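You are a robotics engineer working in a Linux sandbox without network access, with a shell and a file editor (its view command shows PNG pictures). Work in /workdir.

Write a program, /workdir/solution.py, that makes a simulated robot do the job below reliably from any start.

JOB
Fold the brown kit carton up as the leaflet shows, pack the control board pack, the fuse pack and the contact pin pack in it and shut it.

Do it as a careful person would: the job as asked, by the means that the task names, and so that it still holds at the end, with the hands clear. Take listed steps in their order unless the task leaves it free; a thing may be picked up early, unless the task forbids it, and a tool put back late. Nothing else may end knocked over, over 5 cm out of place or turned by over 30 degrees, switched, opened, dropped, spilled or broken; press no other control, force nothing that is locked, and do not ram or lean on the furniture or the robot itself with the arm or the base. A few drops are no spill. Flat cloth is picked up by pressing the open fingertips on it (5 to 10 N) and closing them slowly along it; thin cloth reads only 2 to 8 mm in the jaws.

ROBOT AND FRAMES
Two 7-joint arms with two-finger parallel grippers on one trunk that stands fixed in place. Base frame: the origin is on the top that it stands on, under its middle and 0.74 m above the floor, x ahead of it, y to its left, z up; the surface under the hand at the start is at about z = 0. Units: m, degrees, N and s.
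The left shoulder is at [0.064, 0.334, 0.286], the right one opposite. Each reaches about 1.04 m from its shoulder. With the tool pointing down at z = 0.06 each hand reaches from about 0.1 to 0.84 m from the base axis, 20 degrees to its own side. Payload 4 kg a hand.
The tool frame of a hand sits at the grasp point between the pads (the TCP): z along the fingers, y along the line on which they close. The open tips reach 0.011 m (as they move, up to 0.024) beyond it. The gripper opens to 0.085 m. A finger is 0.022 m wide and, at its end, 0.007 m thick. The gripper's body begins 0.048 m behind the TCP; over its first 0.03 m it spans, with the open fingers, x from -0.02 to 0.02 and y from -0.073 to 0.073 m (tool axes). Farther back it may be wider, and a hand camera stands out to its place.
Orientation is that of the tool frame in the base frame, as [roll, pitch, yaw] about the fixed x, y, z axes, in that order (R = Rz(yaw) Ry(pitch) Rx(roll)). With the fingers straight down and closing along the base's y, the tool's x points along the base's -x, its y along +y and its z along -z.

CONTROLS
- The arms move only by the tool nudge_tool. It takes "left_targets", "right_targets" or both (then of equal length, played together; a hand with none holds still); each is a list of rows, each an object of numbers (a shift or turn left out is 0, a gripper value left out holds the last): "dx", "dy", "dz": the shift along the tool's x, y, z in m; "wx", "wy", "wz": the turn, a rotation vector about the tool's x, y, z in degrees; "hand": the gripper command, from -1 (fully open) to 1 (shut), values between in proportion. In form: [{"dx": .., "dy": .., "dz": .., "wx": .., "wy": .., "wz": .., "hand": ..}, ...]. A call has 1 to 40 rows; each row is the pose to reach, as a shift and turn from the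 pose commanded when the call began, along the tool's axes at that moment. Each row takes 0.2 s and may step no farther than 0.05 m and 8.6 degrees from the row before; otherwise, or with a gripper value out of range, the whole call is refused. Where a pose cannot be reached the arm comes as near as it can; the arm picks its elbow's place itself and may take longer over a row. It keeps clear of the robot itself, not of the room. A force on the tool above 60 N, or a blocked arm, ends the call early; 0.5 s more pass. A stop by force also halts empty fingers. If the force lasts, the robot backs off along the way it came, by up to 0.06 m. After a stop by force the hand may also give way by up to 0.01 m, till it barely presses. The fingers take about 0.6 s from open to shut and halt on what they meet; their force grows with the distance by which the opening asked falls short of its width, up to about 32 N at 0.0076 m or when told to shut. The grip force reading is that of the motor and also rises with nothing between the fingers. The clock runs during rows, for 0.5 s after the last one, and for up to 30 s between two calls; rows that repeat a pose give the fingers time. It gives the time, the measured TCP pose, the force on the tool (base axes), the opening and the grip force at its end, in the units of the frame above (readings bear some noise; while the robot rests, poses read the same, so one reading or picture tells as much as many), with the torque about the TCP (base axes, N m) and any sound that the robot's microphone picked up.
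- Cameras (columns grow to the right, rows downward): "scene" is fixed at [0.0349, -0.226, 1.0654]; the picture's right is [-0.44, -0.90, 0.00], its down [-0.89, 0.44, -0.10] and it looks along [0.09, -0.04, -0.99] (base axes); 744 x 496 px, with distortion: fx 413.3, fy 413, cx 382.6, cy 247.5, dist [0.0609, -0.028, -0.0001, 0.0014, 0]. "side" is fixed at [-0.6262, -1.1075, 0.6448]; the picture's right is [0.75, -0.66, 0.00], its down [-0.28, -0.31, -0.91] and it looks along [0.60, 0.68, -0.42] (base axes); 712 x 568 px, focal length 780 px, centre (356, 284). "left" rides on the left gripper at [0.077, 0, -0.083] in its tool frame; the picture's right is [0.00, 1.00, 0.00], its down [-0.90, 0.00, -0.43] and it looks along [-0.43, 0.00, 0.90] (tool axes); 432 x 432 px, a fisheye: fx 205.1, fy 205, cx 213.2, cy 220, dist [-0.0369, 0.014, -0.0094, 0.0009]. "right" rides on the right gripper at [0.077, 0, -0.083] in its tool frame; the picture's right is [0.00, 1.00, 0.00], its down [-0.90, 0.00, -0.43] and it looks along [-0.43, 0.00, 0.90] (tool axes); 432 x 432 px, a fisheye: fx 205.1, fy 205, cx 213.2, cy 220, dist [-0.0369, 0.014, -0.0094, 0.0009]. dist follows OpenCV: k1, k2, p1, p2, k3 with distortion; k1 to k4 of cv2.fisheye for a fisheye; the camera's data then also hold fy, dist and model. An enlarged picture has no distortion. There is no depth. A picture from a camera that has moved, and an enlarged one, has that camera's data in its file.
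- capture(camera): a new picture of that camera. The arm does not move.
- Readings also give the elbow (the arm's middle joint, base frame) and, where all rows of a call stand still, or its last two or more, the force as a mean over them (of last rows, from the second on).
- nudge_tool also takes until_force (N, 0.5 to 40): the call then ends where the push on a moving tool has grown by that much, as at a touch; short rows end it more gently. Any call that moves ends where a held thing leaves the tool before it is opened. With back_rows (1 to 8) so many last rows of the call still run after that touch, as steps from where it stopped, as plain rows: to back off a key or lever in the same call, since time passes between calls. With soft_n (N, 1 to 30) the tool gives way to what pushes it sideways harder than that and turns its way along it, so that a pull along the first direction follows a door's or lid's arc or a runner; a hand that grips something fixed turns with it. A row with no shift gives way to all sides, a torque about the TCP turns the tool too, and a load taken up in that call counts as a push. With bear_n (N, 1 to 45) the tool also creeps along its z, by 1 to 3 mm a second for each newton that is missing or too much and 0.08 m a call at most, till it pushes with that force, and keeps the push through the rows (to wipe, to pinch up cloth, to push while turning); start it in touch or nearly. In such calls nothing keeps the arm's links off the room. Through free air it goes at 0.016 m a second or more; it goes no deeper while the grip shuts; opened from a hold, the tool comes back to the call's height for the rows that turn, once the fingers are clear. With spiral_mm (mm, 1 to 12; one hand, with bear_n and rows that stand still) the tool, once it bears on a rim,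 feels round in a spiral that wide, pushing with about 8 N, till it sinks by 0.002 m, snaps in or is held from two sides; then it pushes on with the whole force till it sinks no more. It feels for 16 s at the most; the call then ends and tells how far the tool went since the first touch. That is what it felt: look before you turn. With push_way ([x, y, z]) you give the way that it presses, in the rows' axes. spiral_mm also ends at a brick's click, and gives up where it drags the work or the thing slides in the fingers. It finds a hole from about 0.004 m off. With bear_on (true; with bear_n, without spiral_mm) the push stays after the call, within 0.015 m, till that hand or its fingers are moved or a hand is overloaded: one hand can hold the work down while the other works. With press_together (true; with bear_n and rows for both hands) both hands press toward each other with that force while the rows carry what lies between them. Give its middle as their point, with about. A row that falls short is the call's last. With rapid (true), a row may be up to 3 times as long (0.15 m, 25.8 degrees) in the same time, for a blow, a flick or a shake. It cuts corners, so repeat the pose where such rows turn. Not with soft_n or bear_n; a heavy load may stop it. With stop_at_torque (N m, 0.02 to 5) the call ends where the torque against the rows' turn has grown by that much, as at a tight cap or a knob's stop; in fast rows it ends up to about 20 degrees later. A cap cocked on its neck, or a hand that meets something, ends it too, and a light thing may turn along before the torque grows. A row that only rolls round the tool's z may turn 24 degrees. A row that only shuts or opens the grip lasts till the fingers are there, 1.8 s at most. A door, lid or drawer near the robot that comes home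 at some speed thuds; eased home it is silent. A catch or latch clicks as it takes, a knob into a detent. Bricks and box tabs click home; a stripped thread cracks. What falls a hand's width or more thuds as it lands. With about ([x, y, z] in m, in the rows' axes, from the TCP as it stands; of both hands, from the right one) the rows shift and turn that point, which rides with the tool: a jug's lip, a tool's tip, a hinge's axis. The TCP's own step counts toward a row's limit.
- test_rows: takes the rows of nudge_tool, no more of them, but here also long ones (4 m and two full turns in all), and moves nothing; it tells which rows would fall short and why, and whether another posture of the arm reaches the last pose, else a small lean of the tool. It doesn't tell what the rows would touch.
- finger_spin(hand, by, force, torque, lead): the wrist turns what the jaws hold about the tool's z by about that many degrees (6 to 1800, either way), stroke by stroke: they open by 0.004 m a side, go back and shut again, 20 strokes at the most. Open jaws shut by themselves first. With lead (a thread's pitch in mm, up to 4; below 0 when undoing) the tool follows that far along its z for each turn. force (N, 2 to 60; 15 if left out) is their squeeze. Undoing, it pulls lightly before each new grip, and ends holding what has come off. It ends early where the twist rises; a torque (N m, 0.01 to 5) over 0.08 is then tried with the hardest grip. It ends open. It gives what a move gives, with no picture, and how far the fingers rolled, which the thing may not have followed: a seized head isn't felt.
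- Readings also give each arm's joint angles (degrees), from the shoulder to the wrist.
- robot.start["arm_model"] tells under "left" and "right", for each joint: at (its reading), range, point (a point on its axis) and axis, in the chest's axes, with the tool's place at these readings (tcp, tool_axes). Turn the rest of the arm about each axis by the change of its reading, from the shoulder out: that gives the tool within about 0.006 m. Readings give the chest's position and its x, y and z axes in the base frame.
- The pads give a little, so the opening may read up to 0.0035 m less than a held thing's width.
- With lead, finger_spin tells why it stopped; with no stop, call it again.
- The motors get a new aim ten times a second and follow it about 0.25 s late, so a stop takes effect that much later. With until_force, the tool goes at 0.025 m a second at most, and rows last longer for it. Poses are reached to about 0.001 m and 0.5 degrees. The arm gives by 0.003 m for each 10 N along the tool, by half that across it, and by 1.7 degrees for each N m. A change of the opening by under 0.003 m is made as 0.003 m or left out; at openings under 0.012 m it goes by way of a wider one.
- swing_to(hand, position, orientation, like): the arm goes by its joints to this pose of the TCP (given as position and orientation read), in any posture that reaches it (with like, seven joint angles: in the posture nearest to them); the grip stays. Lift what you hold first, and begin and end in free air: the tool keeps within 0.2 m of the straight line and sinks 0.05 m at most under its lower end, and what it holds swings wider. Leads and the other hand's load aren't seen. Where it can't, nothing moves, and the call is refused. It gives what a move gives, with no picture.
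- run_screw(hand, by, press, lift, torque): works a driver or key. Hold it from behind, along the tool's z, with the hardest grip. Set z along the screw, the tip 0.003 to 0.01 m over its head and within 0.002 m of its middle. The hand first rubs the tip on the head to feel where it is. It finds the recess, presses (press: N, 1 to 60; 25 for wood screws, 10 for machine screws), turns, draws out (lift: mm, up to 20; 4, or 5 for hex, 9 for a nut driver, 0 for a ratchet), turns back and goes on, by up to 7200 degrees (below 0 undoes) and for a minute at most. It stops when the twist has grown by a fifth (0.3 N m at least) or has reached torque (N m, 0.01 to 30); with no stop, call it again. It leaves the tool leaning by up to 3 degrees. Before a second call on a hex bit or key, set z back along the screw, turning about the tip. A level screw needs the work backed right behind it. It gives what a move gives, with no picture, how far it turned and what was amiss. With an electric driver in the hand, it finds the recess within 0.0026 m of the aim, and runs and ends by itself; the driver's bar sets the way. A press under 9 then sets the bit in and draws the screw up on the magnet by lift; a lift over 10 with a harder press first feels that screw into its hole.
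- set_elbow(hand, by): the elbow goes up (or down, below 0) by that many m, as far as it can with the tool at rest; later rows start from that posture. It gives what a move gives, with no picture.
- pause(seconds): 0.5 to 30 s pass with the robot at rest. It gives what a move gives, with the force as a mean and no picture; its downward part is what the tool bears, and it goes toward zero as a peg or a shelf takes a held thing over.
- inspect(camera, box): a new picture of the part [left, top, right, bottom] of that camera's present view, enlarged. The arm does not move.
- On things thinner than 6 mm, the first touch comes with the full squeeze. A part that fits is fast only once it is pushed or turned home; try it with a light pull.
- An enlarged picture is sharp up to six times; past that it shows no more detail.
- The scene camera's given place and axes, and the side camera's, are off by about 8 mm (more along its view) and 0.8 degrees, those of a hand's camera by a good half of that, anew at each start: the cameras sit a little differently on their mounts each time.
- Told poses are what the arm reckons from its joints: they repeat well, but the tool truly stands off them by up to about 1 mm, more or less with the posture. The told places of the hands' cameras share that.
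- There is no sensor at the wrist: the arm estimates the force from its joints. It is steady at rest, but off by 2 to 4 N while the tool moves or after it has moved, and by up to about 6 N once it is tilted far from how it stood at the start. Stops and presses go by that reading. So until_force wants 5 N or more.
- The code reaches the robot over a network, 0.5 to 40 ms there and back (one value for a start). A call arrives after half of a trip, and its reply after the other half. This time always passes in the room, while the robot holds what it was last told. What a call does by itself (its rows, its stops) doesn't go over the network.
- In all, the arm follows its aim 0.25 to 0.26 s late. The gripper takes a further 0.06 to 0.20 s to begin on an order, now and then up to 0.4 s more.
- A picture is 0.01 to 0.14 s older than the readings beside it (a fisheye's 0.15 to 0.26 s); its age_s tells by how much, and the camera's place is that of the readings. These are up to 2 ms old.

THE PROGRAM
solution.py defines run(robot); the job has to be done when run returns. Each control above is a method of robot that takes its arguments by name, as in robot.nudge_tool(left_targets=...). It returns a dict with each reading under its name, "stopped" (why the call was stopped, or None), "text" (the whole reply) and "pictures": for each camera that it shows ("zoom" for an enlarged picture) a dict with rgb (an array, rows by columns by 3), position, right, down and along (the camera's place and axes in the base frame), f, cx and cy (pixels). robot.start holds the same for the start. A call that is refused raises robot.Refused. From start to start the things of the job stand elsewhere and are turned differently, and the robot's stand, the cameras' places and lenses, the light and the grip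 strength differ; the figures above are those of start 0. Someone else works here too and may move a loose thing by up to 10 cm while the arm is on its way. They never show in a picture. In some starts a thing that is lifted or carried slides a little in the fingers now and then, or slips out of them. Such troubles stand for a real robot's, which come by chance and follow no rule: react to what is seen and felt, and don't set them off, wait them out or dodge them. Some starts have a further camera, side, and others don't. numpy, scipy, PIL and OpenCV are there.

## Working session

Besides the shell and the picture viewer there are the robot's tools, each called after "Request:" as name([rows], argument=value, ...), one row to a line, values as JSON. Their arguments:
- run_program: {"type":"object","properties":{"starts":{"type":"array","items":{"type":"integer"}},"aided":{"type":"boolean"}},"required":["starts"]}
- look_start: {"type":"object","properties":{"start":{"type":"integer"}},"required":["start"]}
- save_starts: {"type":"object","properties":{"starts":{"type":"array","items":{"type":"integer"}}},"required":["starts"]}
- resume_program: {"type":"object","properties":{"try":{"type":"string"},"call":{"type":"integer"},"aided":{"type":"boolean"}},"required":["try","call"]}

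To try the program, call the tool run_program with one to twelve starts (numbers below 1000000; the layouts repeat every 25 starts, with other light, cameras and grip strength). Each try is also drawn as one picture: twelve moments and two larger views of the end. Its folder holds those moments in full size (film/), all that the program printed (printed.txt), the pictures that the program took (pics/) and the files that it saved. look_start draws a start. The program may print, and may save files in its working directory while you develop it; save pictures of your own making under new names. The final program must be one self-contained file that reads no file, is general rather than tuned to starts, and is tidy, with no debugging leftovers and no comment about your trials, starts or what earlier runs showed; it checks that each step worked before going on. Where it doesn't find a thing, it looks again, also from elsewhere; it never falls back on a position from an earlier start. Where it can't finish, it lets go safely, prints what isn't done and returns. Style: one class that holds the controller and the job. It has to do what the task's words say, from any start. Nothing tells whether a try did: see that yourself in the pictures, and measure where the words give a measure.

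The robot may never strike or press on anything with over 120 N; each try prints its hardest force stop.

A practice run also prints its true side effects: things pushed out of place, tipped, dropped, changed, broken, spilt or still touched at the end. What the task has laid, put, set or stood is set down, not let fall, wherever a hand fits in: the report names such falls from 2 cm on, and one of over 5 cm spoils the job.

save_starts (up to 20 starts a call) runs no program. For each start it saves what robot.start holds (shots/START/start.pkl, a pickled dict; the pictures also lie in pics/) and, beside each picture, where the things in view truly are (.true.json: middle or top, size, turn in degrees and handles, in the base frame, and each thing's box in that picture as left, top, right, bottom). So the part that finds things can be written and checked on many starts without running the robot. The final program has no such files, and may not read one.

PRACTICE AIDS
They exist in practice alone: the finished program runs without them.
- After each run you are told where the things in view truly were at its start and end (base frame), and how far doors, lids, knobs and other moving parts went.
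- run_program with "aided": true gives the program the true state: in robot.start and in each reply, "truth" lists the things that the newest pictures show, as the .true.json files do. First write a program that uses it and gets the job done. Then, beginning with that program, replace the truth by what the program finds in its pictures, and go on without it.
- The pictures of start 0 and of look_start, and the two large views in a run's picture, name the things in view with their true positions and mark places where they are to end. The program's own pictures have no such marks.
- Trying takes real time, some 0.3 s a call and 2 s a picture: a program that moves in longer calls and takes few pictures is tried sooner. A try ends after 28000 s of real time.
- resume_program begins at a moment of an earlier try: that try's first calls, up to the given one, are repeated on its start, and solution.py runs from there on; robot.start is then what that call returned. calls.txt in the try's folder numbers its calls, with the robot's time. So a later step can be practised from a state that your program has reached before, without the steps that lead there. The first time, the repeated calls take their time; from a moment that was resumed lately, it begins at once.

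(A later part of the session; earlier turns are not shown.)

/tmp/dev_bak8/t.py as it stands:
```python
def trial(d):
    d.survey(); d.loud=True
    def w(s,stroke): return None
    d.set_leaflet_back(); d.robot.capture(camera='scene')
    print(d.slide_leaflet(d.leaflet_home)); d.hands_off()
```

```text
truly, at the start (base frame, m): brown kit carton middle [0.094, 0.144, 0.002], turned 5.0 degrees; control board pack middle [0.048, 0.549, 0.01], turned -45.0 degrees; brown kit carton inside top [0.094, 0.146, 0.003], turned 5.0 degrees; fuse pack middle [0.193, 0.541, 0.009], turned -137.0 degrees; contact pin pack middle [0.08, -0.172, 0.009], turned 133.0 degrees; brown kit carton right front ear middle [0.217, 0.052, 0.002], turned to -0.0 degrees (shut 90.0, open 0.0); brown kit carton right side middle [0.209, 0.154, 0.002], turned to 0.0 degrees (shut 90.0, open 0.0); brown kit carton right back ear middle [0.201, 0.254, 0.002], turned to 0.0 degrees (shut 90.0, open 0.0); brown kit carton front wall middle [0.102, 0.044, 0.002], turned to -0.0 degrees (shut 90.0, open 0.0); brown kit carton wall top middle [0.104, 0.016, 0.002], turned to -0.0 degrees (shut 90.0, open 0.0); brown kit carton inner wall middle [0.107, -0.01, 0.002], turned to 0.0 degrees (shut 90.0, open 0.0); brown kit carton lid flap middle [0.07, 0.43, 0.002], turned to 0.0 degrees (shut 90.0, open 0.0); brown kit carton back wall middle [0.086, 0.245, 0.002], turned to -0.0 degrees (shut 90.0, open 0.0)
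truly, at the end (base frame, m): brown kit carton middle [0.238, -0.002, 0.002], turned -3.0 degrees; control board pack middle [0.202, -0.013, 0.013], turned 88.0 degrees; brown kit carton inside top [0.238, 0.0, 0.003], turned -3.0 degrees; fuse pack middle [0.272, 0.044, 0.012], turned 178.0 degrees; contact pin pack middle [0.275, -0.024, 0.012], turned 88.0 degrees; brown kit carton wall top middle [0.235, -0.075, 0.05], turned to 89.7 degrees (shut 90.0, open 0.0); brown kit carton lid middle [0.238, 0.005, 0.048], turned to 93.5 degrees (shut 90.0, open 0.0); brown kit carton right front ear middle [0.297, -0.078, 0.026], turned to 89.6 degrees (shut 90.0, open 0.0); brown kit carton front wall middle [0.234, -0.079, 0.026], turned to 89.4 degrees (shut 90.0, open 0.0); brown kit carton back wall middle [0.241, 0.076, 0.026], turned to 87.4 degrees (shut 90.0, open 0.0); brown kit carton inner wall middle [0.235, -0.072, 0.026], turned to 89.4 degrees (shut 90.0, open 0.0); brown kit carton lid flap middle [0.235, -0.067, 0.028], turned to 86.2 degrees (shut 90.0, open 0.0); brown kit carton right back ear middle [0.306, 0.069, 0.026], turned to 89.4 degrees (shut 90.0, open 0.0); brown kit carton right lid wing middle [0.325, -0.001, 0.03], turned to 90.1 degrees (shut 90.0, open 0.0); brown kit carton right side middle [0.329, -0.006, 0.026], turned to 89.4 degrees (shut 90.0, open 0.0); brown kit carton left front ear middle [0.172, -0.073, 0.026], turned to 89.6 degrees (shut 90.0, open 0.0)
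truly, parts that move: brown kit carton right front ear turns from 90 (shut) to 0 (open) degrees: -0 at the start, -52.1 to 145.6 on the way, 89.6 at the end; brown kit carton right side turns from 90 (shut) to 0 (open) degrees: 0 at the start, 0 to 152.9 on the way, 89.4 at the end; brown kit carton right back ear turns from 90 (shut) to 0 (open) degrees: 0 at the start, -52.1 to 142.8 on the way, 89.4 at the end; brown kit carton front wall turns from 90 (shut) to 0 (open) degrees: -0 at the start, -0.9 to 90.5 on the way, 89.4 at the end; brown kit carton wall top turns from 90 (shut) to 0 (open) degrees: -0 at the start, -0.1 to 91 on the way, 89.7 at the end; brown kit carton inner wall turns from 90 (shut) to 0 (open) degrees: 0 at the start, 0 to 125.7 on the way, 89.4 at the end; brown kit carton lid flap turns from 90 (shut) to 0 (open) degrees: 0 at the start, 0 to 105.1 on the way, 86.2 at the end; brown kit carton back wall turns from 90 (shut) to 0 (open) degrees: -0 at the start, -4.9 to 90.5 on the way, 87.4 at the end

start 29: the program ran to its end; ended at 1516 s after 938 calls; force stops 0; side effects: none; picture: runs/078_start29/film.png
truly, at the start (base frame, m): brown kit carton middle [0.196, 0.115, 0.002], turned -168.0 degrees; control board pack middle [0.173, -0.288, 0.01], turned 99.0 degrees; brown kit carton inside top [0.196, 0.114, 0.003], turned -168.0 degrees; fuse pack middle [0.02, -0.162, 0.009], turned -122.0 degrees; contact pin pack middle [0.188, 0.455, 0.009], turned 101.0 degrees; leaflet middle [0.468, 0.193, 0.133], turned -94.0 degrees; brown kit carton left lid wing middle [0.341, -0.057, 0.002], turned to 0.0 degrees (shut 90.0, open 0.0); brown kit carton left front ear middle [0.287, 0.24, 0.002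], turned to -0.0 degrees (shut 90.0, open 0.0); brown kit carton left back ear middle [0.33, 0.042, 0.002], turned to 0.0 degrees (shut 90.0, open 0.0); brown kit carton left side middle [0.309, 0.14, 0.002], turned to 0.0 degrees (shut 90.0, open 0.0); brown kit carton lid middle [0.238, -0.076, 0.002], turned to 0.0 degrees (shut 90.0, open 0.0); brown kit carton lid flap middle [0.257, -0.165, 0.002], turned to 0.0 degrees (shut 90.0, open 0.0); brown kit carton back wall middle [0.218, 0.017, 0.002], turned to -0.0 degrees (shut 90.0, open 0.0); tape dispenser middle [0.53, -0.33, 0.036], turned -80.0 degrees; brown kit carton wall top middle [0.169, 0.241, 0.002], turned to -0.0 degrees (shut 90.0, open 0.0); brown kit carton inner wall middle [0.163, 0.267, 0.002], turned to 0.0 degrees (shut 90.0, open 0.0)
truly, at the end (base frame, m): brown kit carton middle [0.236, -0.197, 0.002], turned -166.0 degrees; brown kit carton inside top [0.237, -0.199, 0.003], turned -166.0 degrees; contact pin pack middle [0.267, -0.169, 0.012], turned 104.0 degrees; brown kit carton wall top middle [0.218, -0.126, 0.05], turned to 85.4 degrees (shut 90.0, open 0.0); brown kit carton lid middle [0.238, -0.204, 0.048], turned to 94.0 degrees (shut 90.0, open 0.0); brown kit carton front wall middle [0.218, -0.123, 0.026], turned to 89.4 degrees (shut 90.0, open 0.0); brown kit carton back wall middle [0.255, -0.273, 0.026], turned to 87.5 degrees (shut 90.0, open 0.0); brown kit carton left front ear middle [0.279, -0.111, 0.026], turned to 89.6 degrees (shut 90.0, open 0.0); brown kit carton inner wall middle [0.219, -0.13, 0.026], turned to 93.7 degrees (shut 90.0, open 0.0); brown kit carton lid flap middle [0.221, -0.134, 0.026], turned to 85.7 degrees (shut 90.0, open 0.0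); brown kit carton left back ear middle [0.317, -0.253, 0.026], turned to 89.5 degrees (shut 90.0, open 0.0); brown kit carton left lid wing middle [0.322, -0.181, 0.029], turned to 89.7 degrees (shut 90.0, open 0.0); brown kit carton left side middle [0.325, -0.175, 0.026], turned to 89.5 degrees (shut 90.0, open 0.0); brown kit carton right lid wing middle [0.154, -0.223, 0.029], turned to 94.4 degrees (shut 90.0, open 0.0); brown kit carton right side middle [0.147, -0.22, 0.026], turned to 89.5 degrees (shut 90.0, open 0.0); tape dispenser middle [0.53, -0.33, 0.036], turned -80.0 degrees
truly, parts that move: brown kit carton left lid wing turns from 90 (shut) to 0 (open) degrees: 0 at the start, 0 to 161.1 on the way, 89.7 at the end; brown kit carton left front ear turns from 90 (shut) to 0 (open) degrees: -0 at the start, -61 to 142.3 on the way, 89.6 at the end; brown kit carton left back ear turns from 90 (shut) to 0 (open) degrees: 0 at the start, -61 to 146.7 on the way, 89.5 at the end; brown kit carton left side turns from 90 (shut) to 0 (open) degrees: 0 at the start, 0 to 155.4 on the way, 89.5 at the end; brown kit carton lid turns from 90 (shut) to 0 (open) degrees: 0 at the start, -0.3 to 94 on the way, 94 at the end; brown kit carton lid flap turns from 90 (shut) to 0 (open) degrees: 0 at the start, 0 to 105 on the way, 85.7 at the end; brown kit carton back wall turns from 90 (shut) to 0 (open) degrees: -0 at the start, -4.3 to 90.5 on the way, 87.5 at the end; brown kit carton wall top turns from 90 (shut) to 0 (open) degrees: -0 at the start, -0.4 to 90.1 on the way, 85.4 at the end

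start 31: the program ran to its end; ended at 1590 s after 1031 calls; force stops 1, the hardest at 65 N; side effects: none; picture: runs/078_start31/film.png
truly, at the start (base frame, m): brown kit carton middle [0.15, -0.149, 0.002], turned 171.0 degrees; control board pack middle [0.15, -0.666, 0.01], turned -56.0 degrees; brown kit carton inside top [0.15, -0.151, 0.003], turned 171.0 degrees; fuse pack middle [0.079, -0.548, 0.009], turned -89.0 degrees; contact pin pack middle [0.102, 0.176, 0.009], turned -7.0 degrees; leaflet middle [0.465, -0.23, 0.133], turned -90.0 degrees; brown kit carton left front ear middle [0.281, -0.067, 0.002], turned to -0.0 degrees (shut 90.0, open 0.0); brown kit carton left side middle [0.264, -0.168, 0.002], turned to 0.0 degrees (shut 90.0, open 0.0); brown kit carton wall top middle [0.171, -0.023, 0.002], turned to -0.0 degrees (shut 90.0, open 0.0); brown kit carton inner wall middle [0.176, 0.004, 0.002], turned to 0.0 degrees (shut 90.0, open 0.0); brown kit carton front wall middle [0.167, -0.05, 0.002], turned to -0.0 degrees (shut 90.0, open 0.0); brown kit carton lid flap middle [0.103, -0.433, 0.002], turned to 0.0 degrees (shut 90.0, open 0.0); brown kit carton left back ear middle [0.248, -0.267, 0.002], turned to 0.0 degrees (shut 90.0, open 0.0); clipboard middle [0.46, 0.23, 0.009], turned -87.0 degrees
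truly, at the end (base frame, m): brown kit carton middle [0.263, 0.042, 0.002], turned 180.0 degrees; control board pack middle [0.243, 0.054, 0.013], turned 90.0 degrees; brown kit carton inside top [0.263, 0.041, 0.003], turned 180.0 degrees; fuse pack middle [0.3, -0.004, 0.012], turned 178.0 degrees; contact pin pack middle [0.302, 0.061, 0.012], turned -90.0 degrees; brown kit carton lid middle [0.263, 0.035, 0.052], turned to 91.0 degrees (shut 90.0, open 0.0); brown kit carton wall top middle [0.263, 0.116, 0.05], turned to 85.4 degrees (shut 90.0, open 0.0); brown kit carton lid flap middle [0.263, 0.108, 0.034], turned to 88.3 degrees (shut 90.0, open 0.0); brown kit carton front wall middle [0.264, 0.119, 0.026], turned to 89.4 degrees (shut 90.0, open 0.0); brown kit carton left front ear middle [0.326, 0.115, 0.026], turned to 89.6 degrees (shut 90.0, open 0.0); brown kit carton back wall middle [0.262, -0.035, 0.026], turned to 87.2 degrees (shut 90.0, open 0.0); brown kit carton inner wall middle [0.263, 0.112, 0.026], turned to 93.8 degrees (shut 90.0, open 0.0); brown kit carton left lid wing middle [0.35, 0.038, 0.033], turned to 90.7 degrees (shut 90.0, open 0.0); brown kit carton left side middle [0.355, 0.042, 0.026], turned to 89.2 degrees (shut 90.0, open 0.0); brown kit carton right back ear middle [0.198, -0.031, 0.026], turned to 89.4 degrees (shut 90.0, open 0.0); brown kit carton right front ear middle [0.201, 0.116, 0.026], turned to 89.6 degrees (shut 90.0, open 0.0)
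truly, parts that move: brown kit carton left front ear turns from 90 (shut) to 0 (open) degrees: -0 at the start, -60.2 to 145.4 on the way, 89.6 at the end; brown kit carton left side turns from 90 (shut) to 0 (open) degrees: 0 at the start, 0 to 155.2 on the way, 89.2 at the end; brown kit carton wall top turns from 90 (shut) to 0 (open) degrees: -0 at the start, -0.8 to 86.5 on the way, 85.4 at the end; brown kit carton inner wall turns from 90 (shut) to 0 (open) degrees: 0 at the start, 0 to 118.7 on the way, 93.8 at the end; brown kit carton front wall turns from 90 (shut) to 0 (open) degrees: -0 at the start, -4.2 to 90.5 on the way, 89.4 at the end; brown kit carton lid flap turns from 90 (shut) to 0 (open) degrees: 0 at the start, 0 to 113.3 on the way, 88.3 at the end; brown kit carton left back ear turns from 90 (shut) to 0 (open) degrees: 0 at the start, -60.1 to 145.6 on the way, 89.4 at the end; brown kit carton right front ear turns from 90 (shut) to 0 (open) degrees: -0 at the start, -58.6 to 141.2 on the way, 89.6 at the end

start 38: the program ran to its end; ended at 1224 s after 776 calls; force stops 0; side effects: none; picture: runs/078_start38/film.png
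truly, at the start (base frame, m): brown kit carton middle [0.077, -0.156, 0.002], turned 170.0 degrees; control board pack middle [0.238, -0.563, 0.01], turned -148.0 degrees; brown kit carton inside top [0.077, -0.158, 0.003], turned 170.0 degrees; fuse pack middle [0.132, -0.721, 0.009], turned -96.0 degrees; contact pin pack middle [0.173, 0.132, 0.009], turned 113.0 degrees; tape dispenser middle [0.53, -0.73, 0.036], turned -80.0 degrees; leaflet middle [0.48, -0.316, 0.133], turned -87.0 degrees; brown kit carton left front ear middle [0.208, -0.074, 0.002], turned to -0.0 degrees (shut 90.0, open 0.0); brown kit carton left side middle [0.191, -0.175, 0.002], turned to 0.0 degrees (shut 90.0, open 0.0)
truly, at the end (base frame, m): brown kit carton middle [0.232, -0.111, 0.002], turned -178.0 degrees; brown kit carton inside top [0.232, -0.113, 0.003], turned -178.0 degrees; fuse pack middle [0.27, -0.153, 0.012], turned 2.0 degrees; contact pin pack middle [0.273, -0.088, 0.012], turned 92.0 degrees; brown kit carton wall top middle [0.23, -0.037, 0.05], turned to 85.8 degrees (shut 90.0, open 0.0); brown kit carton lid middle [0.232, -0.118, 0.048], turned to 93.8 degrees (shut 90.0, open 0.0); brown kit carton front wall middle [0.229, -0.034, 0.026], turned to 89.4 degrees (shut 90.0, open 0.0); brown kit carton left front ear middle [0.292, -0.036, 0.026], turned to 89.6 degrees (shut 90.0, open 0.0); brown kit carton inner wall middle [0.23, -0.041, 0.026], turned to 93.4 degrees (shut 90.0, open 0.0); brown kit carton lid flap middle [0.23, -0.046, 0.027], turned to 85.9 degrees (shut 90.0, open 0.0); brown kit carton back wall middle [0.235, -0.189, 0.026], turned to 87.5 degrees (shut 90.0, open 0.0); brown kit carton left lid wing middle [0.319,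 -0.113, 0.029], turned to 90.2 degrees (shut 90.0, open 0.0); brown kit carton left side middle [0.324, -0.108, 0.026], turned to 89.4 degrees (shut 90.0, open 0.0); brown kit carton right back ear middle [0.17, -0.187, 0.026], turned to 89.5 degrees (shut 90.0, open 0.0); brown kit carton right front ear middle [0.167, -0.04, 0.026], turned to 89.6 degrees (shut 90.0, open 0.0); brown kit carton right lid wing middle [0.147, -0.118, 0.03], turned to 94.8 degrees (shut 90.0, open 0.0)
truly, parts that move: brown kit carton left front ear turns from 90 (shut) to 0 (open) degrees: -0 at the start, -63.4 to 148.6 on the way, 89.6 at the end; brown kit carton left side turns from 90 (shut) to 0 (open) degrees: 0 at the start, 0 to 156.2 on the way, 89.4 at the end; brown kit carton inner wall turns from 90 (shut) to 0 (open) degrees: 0 at the start, 0 to 126.3 on the way, 93.4 at the end; brown kit carton wall top turns from 90 (shut) to 0 (open) degrees: -0 at the start, -0.5 to 86.6 on the way, 85.8 at the end; brown kit carton front wall turns from 90 (shut) to 0 (open) degrees: -0 at the start, -0.3 to 90.5 on the way, 89.4 at the end; brown kit carton left back ear turns from 90 (shut) to 0 (open) degrees: 0 at the start, -63.4 to 146.8 on the way, 89.5 at the end; brown kit carton back wall turns from 90 (shut) to 0 (open) degrees: -0 at the start, -3.8 to 90.5 on the way, 87.5 at the end; brown kit carton right side turns from 90 (shut) to 0 (open) degrees: 0 at the start, 0 to 154.3 on the way, 89 at the end

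start 42: the program ran to its end; ended at 934 s after 559 calls; force stops 0; side effects: none; picture: runs/078_start42/film.png
truly, at the start (base frame, m): brown kit carton middle [0.057, -0.159, 0.002], turned -14.0 degrees; control board pack middle [0.149, 0.223, 0.01], turned 136.0 degrees; brown kit carton inside top [0.058, -0.157, 0.003], turned -14.0 degrees; fuse pack middle [-0.004, 0.254, 0.009], turned -169.0 degrees; contact pin pack middle [0.214, -0.361, 0.009], turned -15.0 degrees; brown kit carton right back ear middle [0.194, -0.09, 0.002], turned to 0.0 degrees (shut 90.0, open 0.0); brown kit carton right front ear middle [0.144, -0.286, 0.002], turned to -0.0 degrees (shut 90.0, open 0.0); brown kit carton right lid wing middle [0.208, 0.009, 0.002], turned to 0.0 degrees (shut 90.0, open 0.0); brown kit carton right side middle [0.17, -0.187, 0.002], turned to 0.0 degrees (shut 90.0, open 0.0)
truly, at the end (base frame, m): brown kit carton middle [0.245, 0.003, 0.002], turned 2.0 degrees; control board pack middle [0.21, -0.01, 0.013], turned -88.0 degrees; brown kit carton inside top [0.245, 0.005, 0.003], turned 2.0 degrees; fuse pack middle [-0.004, 0.254, 0.009], turned -169.0 degrees; contact pin pack middle [0.14, -0.602, 0.009], turned -89.0 degrees; brown kit carton wall top middle [0.247, -0.07, 0.05], turned to 84.1 degrees (shut 90.0, open 0.0); brown kit carton left side middle [0.153, 0.001, 0.026], turned to 89.0 degrees (shut 90.0, open 0.0); brown kit carton inner wall middle [0.247, -0.066, 0.027], turned to 95.0 degrees (shut 90.0, open 0.0); brown kit carton left front ear middle [0.184, -0.072, 0.026], turned to 89.6 degrees (shut 90.0, open 0.0); brown kit carton front wall middle [0.247, -0.073, 0.026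], turned to 89.4 degrees (shut 90.0, open 0.0); brown kit carton left back ear middle [0.177, 0.077, 0.026], turned to 84.5 degrees (shut 90.0, open 0.0); brown kit carton right front ear middle [0.31, -0.068, 0.026], turned to 89.6 degrees (shut 90.0, open 0.0); brown kit carton back wall middle [0.242, 0.099, 0.016], turned to 37.9 degrees (shut 90.0, open 0.0); brown kit carton right side middle [0.337, 0.006, 0.026], turned to 89.0 degrees (shut 90.0, open 0.0); brown kit carton right back ear middle [0.307, 0.081, 0.026], turned to 84.5 degrees (shut 90.0, open 0.0); brown kit carton left lid wing middle [0.153, 0.163, 0.091], turned to 89.6 degrees (shut 90.0, open 0.0)
truly, parts that move: brown kit carton right back ear turns from 90 (shut) to 0 (open) degrees: 0 at the start, -28.4 to 143.6 on the way, 84.5 at the end; brown kit carton right front ear turns from 90 (shut) to 0 (open) degrees: -0 at the start, -28.4 to 144 on the way, 89.6 at the end; brown kit carton right lid wing turns from 90 (shut) to 0 (open) degrees: 0 at the start, 0 to 163.4 on the way, 96.2 at the end; brown kit carton right side turns from 90 (shut) to 0 (open) degrees: 0 at the start, 0 to 146.9 on the way, 89 at the end; brown kit carton lid turns from 90 (shut) to 0 (open) degrees: 0 at the start, -0.5 to 10.7 on the way, -0.5 at the end; brown kit carton lid flap turns from 90 (shut) to 0 (open) degrees: 0 at the start, 0 to 95.1 on the way, 54 at the end; brown kit carton back wall turns from 90 (shut) to 0 (open) degrees: 0 at the start, -0.8 to 37.9 on the way, 37.9 at the end; brown kit carton left lid wing turns from 90 (shut) to 0 (open) degrees: 0 at the start, 0 to 163.2 on the way, 89.6 at the end

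start 32: the program ran to its end; ended at 1196 s after 733 calls; force stops 0; side effects: none; picture: runs/078_start32/film.png
truly, at the start (base frame, m): brown kit carton middle [0.193, -0.024, 0.002], turned -37.0 degrees; control board pack middle [0.249, 0.299, 0.01], turned -21.0 degrees; brown kit carton inside top [0.194, -0.022, 0.003], turned -37.0 degrees; fuse pack middle [0.076, 0.202, 0.009], turned -173.0 degrees; contact pin pack middle [0.249, -0.275, 0.009], turned -34.0 degrees; brown kit carton lid flap middle [0.367, 0.204, 0.002], turned to 0.0 degrees (shut 90.0, open 0.0); brown kit carton lid middle [0.312, 0.132, 0.002], turned to -0.0 degrees (shut 90.0, open 0.0); brown kit carton right lid wing middle [0.398, 0.071, 0.002], turned to 0.0 degrees (shut 90.0, open 0.0); brown kit carton right back ear middle [0.346, -0.014, 0.002], turned to 0.0 degrees (shut 90.0, open 0.0); brown kit carton right side middle [0.285, -0.094, 0.002], turned to 0.0 degrees (shut 90.0, open 0.0); brown kit carton left lid wing middle [0.23, 0.199, 0.002], turned to 0.0 degrees (shut 90.0, open 0.0); brown kit carton back wall middle [0.254, 0.056, 0.002], turned to -0.0 degrees (shut 90.0, open 0.0); brown kit carton right front ear middle [0.223, -0.175, 0.002], turned to -0.0 degrees (shut 90.0, open 0.0); brown kit carton left back ear middle [0.162, 0.126, 0.002], turned to 0.0 degrees (shut 90.0, open 0.0); brown kit carton front wall middle [0.132, -0.104, 0.002], turned to -0.0 degrees (shut 90.0, open 0.0); brown kit carton wall top middle [0.115, -0.126, 0.002], turned to -0.0 degrees (shut 90.0, open 0.0)
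truly, at the end (base frame, m): brown kit carton middle [0.248, 0.155, 0.002], turned 0.0 degrees; control board pack middle [0.213, 0.139, 0.013], turned 90.0 degrees; brown kit carton inside top [0.248, 0.156, 0.003], turned 0.0 degrees; fuse pack middle [0.281, 0.198, 0.012], turned 1.0 degrees; contact pin pack middle [0.285, 0.132, 0.012], turned 90.0 degrees; brown kit carton wall top middle [0.248, 0.081, 0.05], turned to 87.0 degrees (shut 90.0, open 0.0); brown kit carton lid middle [0.248, 0.162, 0.048], turned to 93.5 degrees (shut 90.0, open 0.0); brown kit carton front wall middle [0.248, 0.078, 0.026], turned to 89.4 degrees (shut 90.0, open 0.0); brown kit carton right front ear middle [0.311, 0.081, 0.026], turned to 89.6 degrees (shut 90.0, open 0.0); brown kit carton inner wall middle [0.248, 0.085, 0.026], turned to 92.1 degrees (shut 90.0, open 0.0); brown kit carton back wall middle [0.248, 0.232, 0.026], turned to 87.6 degrees (shut 90.0, open 0.0); brown kit carton lid flap middle [0.248, 0.089, 0.027], turned to 86.2 degrees (shut 90.0, open 0.0); brown kit carton right back ear middle [0.313, 0.228, 0.026], turned to 89.4 degrees (shut 90.0, open 0.0); brown kit carton right lid wing middle [0.335, 0.159, 0.03], turned to 90.4 degrees (shut 90.0, open 0.0); brown kit carton left back ear middle [0.183, 0.228, 0.026], turned to 89.4 degrees (shut 90.0, open 0.0); brown kit carton right side middle [0.34, 0.155, 0.026], turned to 89.4 degrees (shut 90.0, open 0.0)
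truly, parts that move: brown kit carton lid flap turns from 90 (shut) to 0 (open) degrees: 0 at the start, 0 to 104.2 on the way, 86.2 at the end; brown kit carton lid turns from 90 (shut) to 0 (open) degrees: -0 at the start, -0.5 to 93.5 on the way, 93.5 at the end; brown kit carton right lid wing turns from 90 (shut) to 0 (open) degrees: 0 at the start, 0 to 160.3 on the way, 90.4 at the end; brown kit carton right back ear turns from 90 (shut) to 0 (open) degrees: 0 at the start, -54.4 to 145.5 on the way, 89.4 at the end; brown kit carton right side turns from 90 (shut) to 0 (open) degrees: 0 at the start, 0 to 153.5 on the way, 89.4 at the end; brown kit carton left lid wing turns from 90 (shut) to 0 (open) degrees: 0 at the start, 0 to 162.2 on the way, 95.2 at the end; brown kit carton back wall turns from 90 (shut) to 0 (open) degrees: -0 at the start, -3.9 to 90.5 on the way, 87.6 at the end; brown kit carton right front ear turns from 90 (shut) to 0 (open) degrees: -0 at the start, -54.4 to 144.3 on the way, 89.6 at the end

start 40: the program ran to its end; ended at 1157 s after 714 calls; force stops 0; side effects: none; picture: runs/078_start40/film.png
truly, at the start (base frame, m): brown kit carton middle [0.126, 0.147, 0.002], turned -4.0 degrees; control board pack middle [-0.014, 0.607, 0.01], turned -58.0 degrees; brown kit carton inside top [0.127, 0.148, 0.003], turned -4.0 degrees; fuse pack middle [0.195, 0.646, 0.009], turned 156.0 degrees; contact pin pack middle [0.024, -0.116, 0.009], turned -30.0 degrees; brown kit carton right front ear middle [0.234, 0.036, 0.002], turned to -0.0 degrees (shut 90.0, open 0.0); brown kit carton right side middle [0.242, 0.138, 0.002], turned to 0.0 degrees (shut 90.0, open 0.0); brown kit carton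 wall top middle [0.117, 0.019, 0.002], turned to -0.0 degrees (shut 90.0, open 0.0); brown kit carton front wall middle [0.119, 0.046, 0.002], turned to -0.0 degrees (shut 90.0, open 0.0); brown kit carton right back ear middle [0.249, 0.238, 0.002], turned to 0.0 degrees (shut 90.0, open 0.0); brown kit carton inner wall middle [0.115, -0.008, 0.002], turned to 0.0 degrees (shut 90.0, open 0.0); brown kit carton right lid wing middle [0.246, 0.338, 0.002], turned to 0.0 degrees (shut 90.0, open 0.0)
truly, at the end (base frame, m): brown kit carton middle [0.238, -0.001, 0.002], turned -2.0 degrees; control board pack middle [0.202, -0.015, 0.013], turned 88.0 degrees; brown kit carton inside top [0.238, 0.001, 0.003], turned -2.0 degrees; fuse pack middle [0.272, 0.043, 0.012], turned -1.0 degrees; contact pin pack middle [0.275, -0.023, 0.012], turned 89.0 degrees; brown kit carton wall top middle [0.236, -0.075, 0.05], turned to 87.0 degrees (shut 90.0, open 0.0); brown kit carton lid middle [0.239, 0.006, 0.048], turned to 93.7 degrees (shut 90.0, open 0.0); brown kit carton right front ear middle [0.299, -0.076, 0.026], turned to 89.6 degrees (shut 90.0, open 0.0); brown kit carton back wall middle [0.241, 0.077, 0.026], turned to 87.5 degrees (shut 90.0, open 0.0); brown kit carton front wall middle [0.236, -0.078, 0.026], turned to 89.4 degrees (shut 90.0, open 0.0); brown kit carton inner wall middle [0.236, -0.071, 0.026], turned to 92.1 degrees (shut 90.0, open 0.0); brown kit carton lid flap middle [0.236, -0.066, 0.027], turned to 85.9 degrees (shut 90.0, open 0.0); brown kit carton right back ear middle [0.305, 0.07, 0.026], turned to 89.5 degrees (shut 90.0, open 0.0); brown kit carton right lid wing middle [0.325, 0.001, 0.03], turned to 90.6 degrees (shut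 90.0, open 0.0); brown kit carton left back ear middle [0.176, 0.074, 0.026], turned to 89.5 degrees (shut 90.0, open 0.0); brown kit carton right side middle [0.33, -0.004, 0.026], turned to 89.4 degrees (shut 90.0, open 0.0)
truly, parts that move: brown kit carton right front ear turns from 90 (shut) to 0 (open) degrees: -0 at the start, -60.3 to 146.6 on the way, 89.6 at the end; brown kit carton right side turns from 90 (shut) to 0 (open) degrees: 0 at the start, 0 to 155.2 on the way, 89.4 at the end; brown kit carton wall top turns from 90 (shut) to 0 (open) degrees: -0 at the start, -0 to 88.1 on the way, 87 at the end; brown kit carton front wall turns from 90 (shut) to 0 (open) degrees: -0 at the start, -0.3 to 90.5 on the way, 89.4 at the end; brown kit carton right back ear turns from 90 (shut) to 0 (open) degrees: 0 at the start, -60.3 to 144 on the way, 89.5 at the end; brown kit carton inner wall turns from 90 (shut) to 0 (open) degrees: 0 at the start, 0 to 125.1 on the way, 92.1 at the end; brown kit carton right lid wing turns from 90 (shut) to 0 (open) degrees: 0 at the start, 0 to 161.8 on the way, 90.6 at the end; brown kit carton back wall turns from 90 (shut) to 0 (open) degrees: -0 at the start, -3.6 to 90.5 on the way, 87.5 at the end

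start 50: the program ran to its end; ended at 1543 s after 1005 calls; force stops 0; side effects: none; picture: runs/078_start50/film.png
truly, at the start (base frame, m): brown kit carton middle [0.041, -0.162, 0.002], turned 162.0 degrees; control board pack middle [0.078, -0.583, 0.01], turned 160.0 degrees; brown kit carton inside top [0.041, -0.163, 0.003], turned 162.0 degrees; fuse pack middle [0.21, -0.624, 0.009], turned -76.0 degrees; contact pin pack middle [0.181, 0.044, 0.009], turned -155.0 degrees; leaflet middle [0.388, -0.327, 0.133], turned -109.0 degrees; brown kit carton left front ear middle [0.183, -0.099, 0.002], turned to -0.0 degrees (shut 90.0, open 0.0); clipboard middle [0.46, 0.23, 0.009], turned -87.0 degrees; brown kit carton inner wall middle [0.088, -0.014, 0.002], turned to -0.0 degrees (shut 90.0, open 0.0); brown kit carton left side middle [0.152, -0.197, 0.002], turned to 0.0 degrees (shut 90.0, open 0.0); brown kit carton wall top middle [0.08, -0.04, 0.002], turned to -0.0 degrees (shut 90.0, open 0.0); brown kit carton front wall middle [0.072, -0.066, 0.002], turned to -0.0 degrees (shut 90.0, open 0.0); tape dispenser middle [0.53, -0.73, 0.036], turned -80.0 degrees; brown kit carton left back ear middle [0.121, -0.292, 0.002], turned to 0.0 degrees (shut 90.0, open 0.0)
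truly, at the end (base frame, m): brown kit carton middle [0.266, 0.044, 0.002], turned 169.0 degrees; control board pack middle [0.236, 0.061, 0.013], turned -101.0 degrees; brown kit carton inside top [0.266, 0.042, 0.003], turned 169.0 degrees; fuse pack middle [0.293, -0.009, 0.012], turned -12.0 degrees; contact pin pack middle [0.31, 0.057, 0.012], turned -101.0 degrees; brown kit carton wall top middle [0.28, 0.116, 0.05], turned to 88.1 degrees (shut 90.0, open 0.0); brown kit carton lid middle [0.265, 0.037, 0.048], turned to 93.8 degrees (shut 90.0, open 0.0); brown kit carton left front ear middle [0.342, 0.104, 0.026], turned to 89.6 degrees (shut 90.0, open 0.0); brown kit carton front wall middle [0.281, 0.119, 0.026], turned to 89.4 degrees (shut 90.0, open 0.0); brown kit carton back wall middle [0.251, -0.032, 0.026], turned to 87.5 degrees (shut 90.0, open 0.0); brown kit carton inner wall middle [0.28, 0.112, 0.026], turned to 91.1 degrees (shut 90.0, open 0.0); brown kit carton lid flap middle [0.279, 0.108, 0.027], turned to 85.9 degrees (shut 90.0, open 0.0); brown kit carton left lid wing middle [0.349, 0.023, 0.03], turned to 96.2 degrees (shut 90.0, open 0.0); brown kit carton left side middle [0.356, 0.026, 0.026], turned to 89.4 degrees (shut 90.0, open 0.0); brown kit carton right back ear middle [0.189, -0.016, 0.026], turned to 89.4 degrees (shut 90.0, open 0.0); brown kit carton right front ear middle [0.219, 0.128, 0.026], turned to 89.6 degrees (shut 90.0, open 0.0)
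truly, parts that move: brown kit carton left front ear turns from 90 (shut) to 0 (open) degrees: -0 at the start, -57.3 to 145.8 on the way, 89.6 at the end; brown kit carton inner wall turns from 90 (shut) to 0 (open) degrees: -0 at the start, -0 to 117.7 on the way, 91.1 at the end; brown kit carton left side turns from 90 (shut) to 0 (open) degrees: 0 at the start, -0.1 to 154.3 on the way, 89.4 at the end; brown kit carton wall top turns from 90 (shut) to 0 (open) degrees: -0 at the start, -0 to 90.7 on the way, 88.1 at the end; brown kit carton front wall turns from 90 (shut) to 0 (open) degrees: -0 at the start, -0.3 to 90.6 on the way, 89.4 at the end; brown kit carton left back ear turns from 90 (shut) to 0 (open) degrees: 0 at the start, -57.3 to 145.1 on the way, 89.4 at the end; brown kit carton back wall turns from 90 (shut) to 0 (open) degrees: -0 at the start, -5.6 to 90.5 on the way, 87.5 at the end; brown kit carton left lid wing turns from 90 (shut) to 0 (open) degrees: 0 at the start, -1.1 to 164.1 on the way, 96.2 at the end

start 26: the program ran to its end; ended at 1195 s after 695 calls; force stops 0; side effects: none; picture: runs/078_start26/film.png
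truly, at the start (base frame, m): brown kit carton middle [0.161, 0.152, 0.002], turned 4.0 degrees; control board pack middle [0.086, 0.583, 0.01], turned 41.0 degrees; brown kit carton inside top [0.16, 0.154, 0.003], turned 4.0 degrees; fuse pack middle [0.269, 0.558, 0.009], turned -89.0 degrees; contact pin pack middle [0.149, -0.259, 0.009], turned -54.0 degrees; brown kit carton right front ear middle [0.284, 0.059, 0.002], turned to -0.0 degrees (shut 90.0, open 0.0); brown kit carton right side middle [0.276, 0.161, 0.002], turned to 0.0 degrees (shut 90.0, open 0.0); brown kit carton inner wall middle [0.173, -0.003, 0.002], turned to 0.0 degrees (shut 90.0, open 0.0); brown kit carton wall top middle [0.171, 0.024, 0.002], turned to -0.0 degrees (shut 90.0, open 0.0); brown kit carton front wall middle [0.168, 0.051, 0.002], turned to -0.0 degrees (shut 90.0, open 0.0); brown kit carton right back ear middle [0.268, 0.261, 0.002], turned to 0.0 degrees (shut 90.0, open 0.0); brown kit carton right lid wing middle [0.25, 0.359, 0.002], turned to 0.0 degrees (shut 90.0, open 0.0); brown kit carton back wall middle [0.153, 0.252, 0.002], turned to -0.0 degrees (shut 90.0, open 0.0); brown kit carton left front ear middle [0.053, 0.041, 0.002], turned to -0.0 degrees (shut 90.0, open 0.0)
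truly, at the end (base frame, m): brown kit carton middle [0.248, 0.157, 0.002], turned 0.0 degrees; control board pack middle [0.214, 0.143, 0.013], turned -90.0 degrees; brown kit carton inside top [0.248, 0.159, 0.003], turned 0.0 degrees; fuse pack middle [0.282, 0.205, 0.012], turned -179.0 degrees; contact pin pack middle [0.286, 0.135, 0.012], turned -90.0 degrees; brown kit carton wall top middle [0.248, 0.084, 0.05], turned to 87.8 degrees (shut 90.0, open 0.0); brown kit carton lid middle [0.248, 0.164, 0.048], turned to 93.7 degrees (shut 90.0, open 0.0); brown kit carton front wall middle [0.248, 0.081, 0.026], turned to 89.4 degrees (shut 90.0, open 0.0); brown kit carton right front ear middle [0.31, 0.084, 0.026], turned to 89.6 degrees (shut 90.0, open 0.0); brown kit carton inner wall middle [0.248, 0.088, 0.026], turned to 91.3 degrees (shut 90.0, open 0.0); brown kit carton back wall middle [0.248, 0.235, 0.026], turned to 87.5 degrees (shut 90.0, open 0.0); brown kit carton lid flap middle [0.248, 0.092, 0.027], turned to 85.9 degrees (shut 90.0, open 0.0); brown kit carton right back ear middle [0.312, 0.231, 0.026], turned to 89.4 degrees (shut 90.0, open 0.0); brown kit carton right lid wing middle [0.335, 0.162, 0.03], turned to 89.8 degrees (shut 90.0, open 0.0); brown kit carton left back ear middle [0.183, 0.231, 0.026], turned to 89.4 degrees (shut 90.0, open 0.0); brown kit carton right side middle [0.339, 0.157, 0.026], turned to 89.4 degrees (shut 90.0, open 0.0)
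truly, parts that move: brown kit carton right front ear turns from 90 (shut) to 0 (open) degrees: -0 at the start, -51.9 to 146.3 on the way, 89.6 at the end; brown kit carton right side turns from 90 (shut) to 0 (open) degrees: 0 at the start, 0 to 152.8 on the way, 89.4 at the end; brown kit carton inner wall turns from 90 (shut) to 0 (open) degrees: 0 at the start, 0 to 118.9 on the way, 91.3 at the end; brown kit carton wall top turns from 90 (shut) to 0 (open) degrees: -0 at the start, -0 to 89.4 on the way, 87.8 at the end; brown kit carton front wall turns from 90 (shut) to 0 (open) degrees: -0 at the start, -4.2 to 90.6 on the way, 89.4 at the end; brown kit carton right back ear turns from 90 (shut) to 0 (open) degrees: 0 at the start, -51.8 to 145 on the way, 89.4 at the end; brown kit carton right lid wing turns from 90 (shut) to 0 (open) degrees: 0 at the start, -1.4 to 163.4 on the way, 89.8 at the end; brown kit carton back wall turns from 90 (shut) to 0 (open) degrees: -0 at the start, -3.8 to 90.5 on the way, 87.5 at the end
```

```bash
cd /workdir/dev; ls; cat mk.sh; cat lg.sh; cat t.py; ls ../runs | tail -15; ls /tmp/m20 /tmp/m10; ps aux | grep python | head
```

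```text
blank.png
col.py
common.py
e1.py
ed.py
fake.py
foot_dev.py
kin.py
lf.py
lg.sh
lib0.py
log.sh
logs.sh
maps.py
mk.sh
p0_head.py
p1_motion.py
p2_vision.py
p3_job.py
pk.py
pk2.py
pv.py
rec.py
s1.png
s2.png
sheet.py
st.py
stats.py
sw.py
t.py
t0.py
t2.py
t3.py
tt.py
v1.py
v2.py
v3.py
v4.py
w1.py
w2.py
why.py
zs.py
#!/bin/bash
cd /workdir; cat dev/p0_head.py dev/p1_motion.py $(ls dev/p2_vision.py 2>/dev/null) dev/p3_job.py dev/foot_dev.py dev/${1:-t.py} > solution.py; python3 -m py_compile solution.py
#!/bin/bash
# lg.sh RUN : only what is unusual
W=${W:-170} /workdir/dev/logs.sh $1 "REFUSED|   w | == | track .*err|aside|packed|station|heard: click|${2:-xxxx}"
def trial(d):
    base=d.ear_works; lean=22 if int(d.state['left_position'][0]*1e4)%3 else 12
    def ear_works(name):
        W=base(name)
        if name!='far front ear' or d.setbacks: return W
        return [w._replace(moves=[m._replace(cost=0 if abs(m.cost-(lean/16)**2)<.01 and abs(m.steps[0].pose[:3,2]@d.across)>.1 else 3) for m in w.moves]) for w in W]
    d.ear_works=ear_works; d.run()
077_start47
077_start49
077_start59
078_start26
078_start29
078_start31
078_start32
078_start33
078_start38
078_start40
078_start42
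078_start43
078_start46
078_start50
078_start59
/tmp/m10
/tmp/m20
agent    14853  0.0  0.0   4320  2668 ?        S    22:38   0:00 grep python
```

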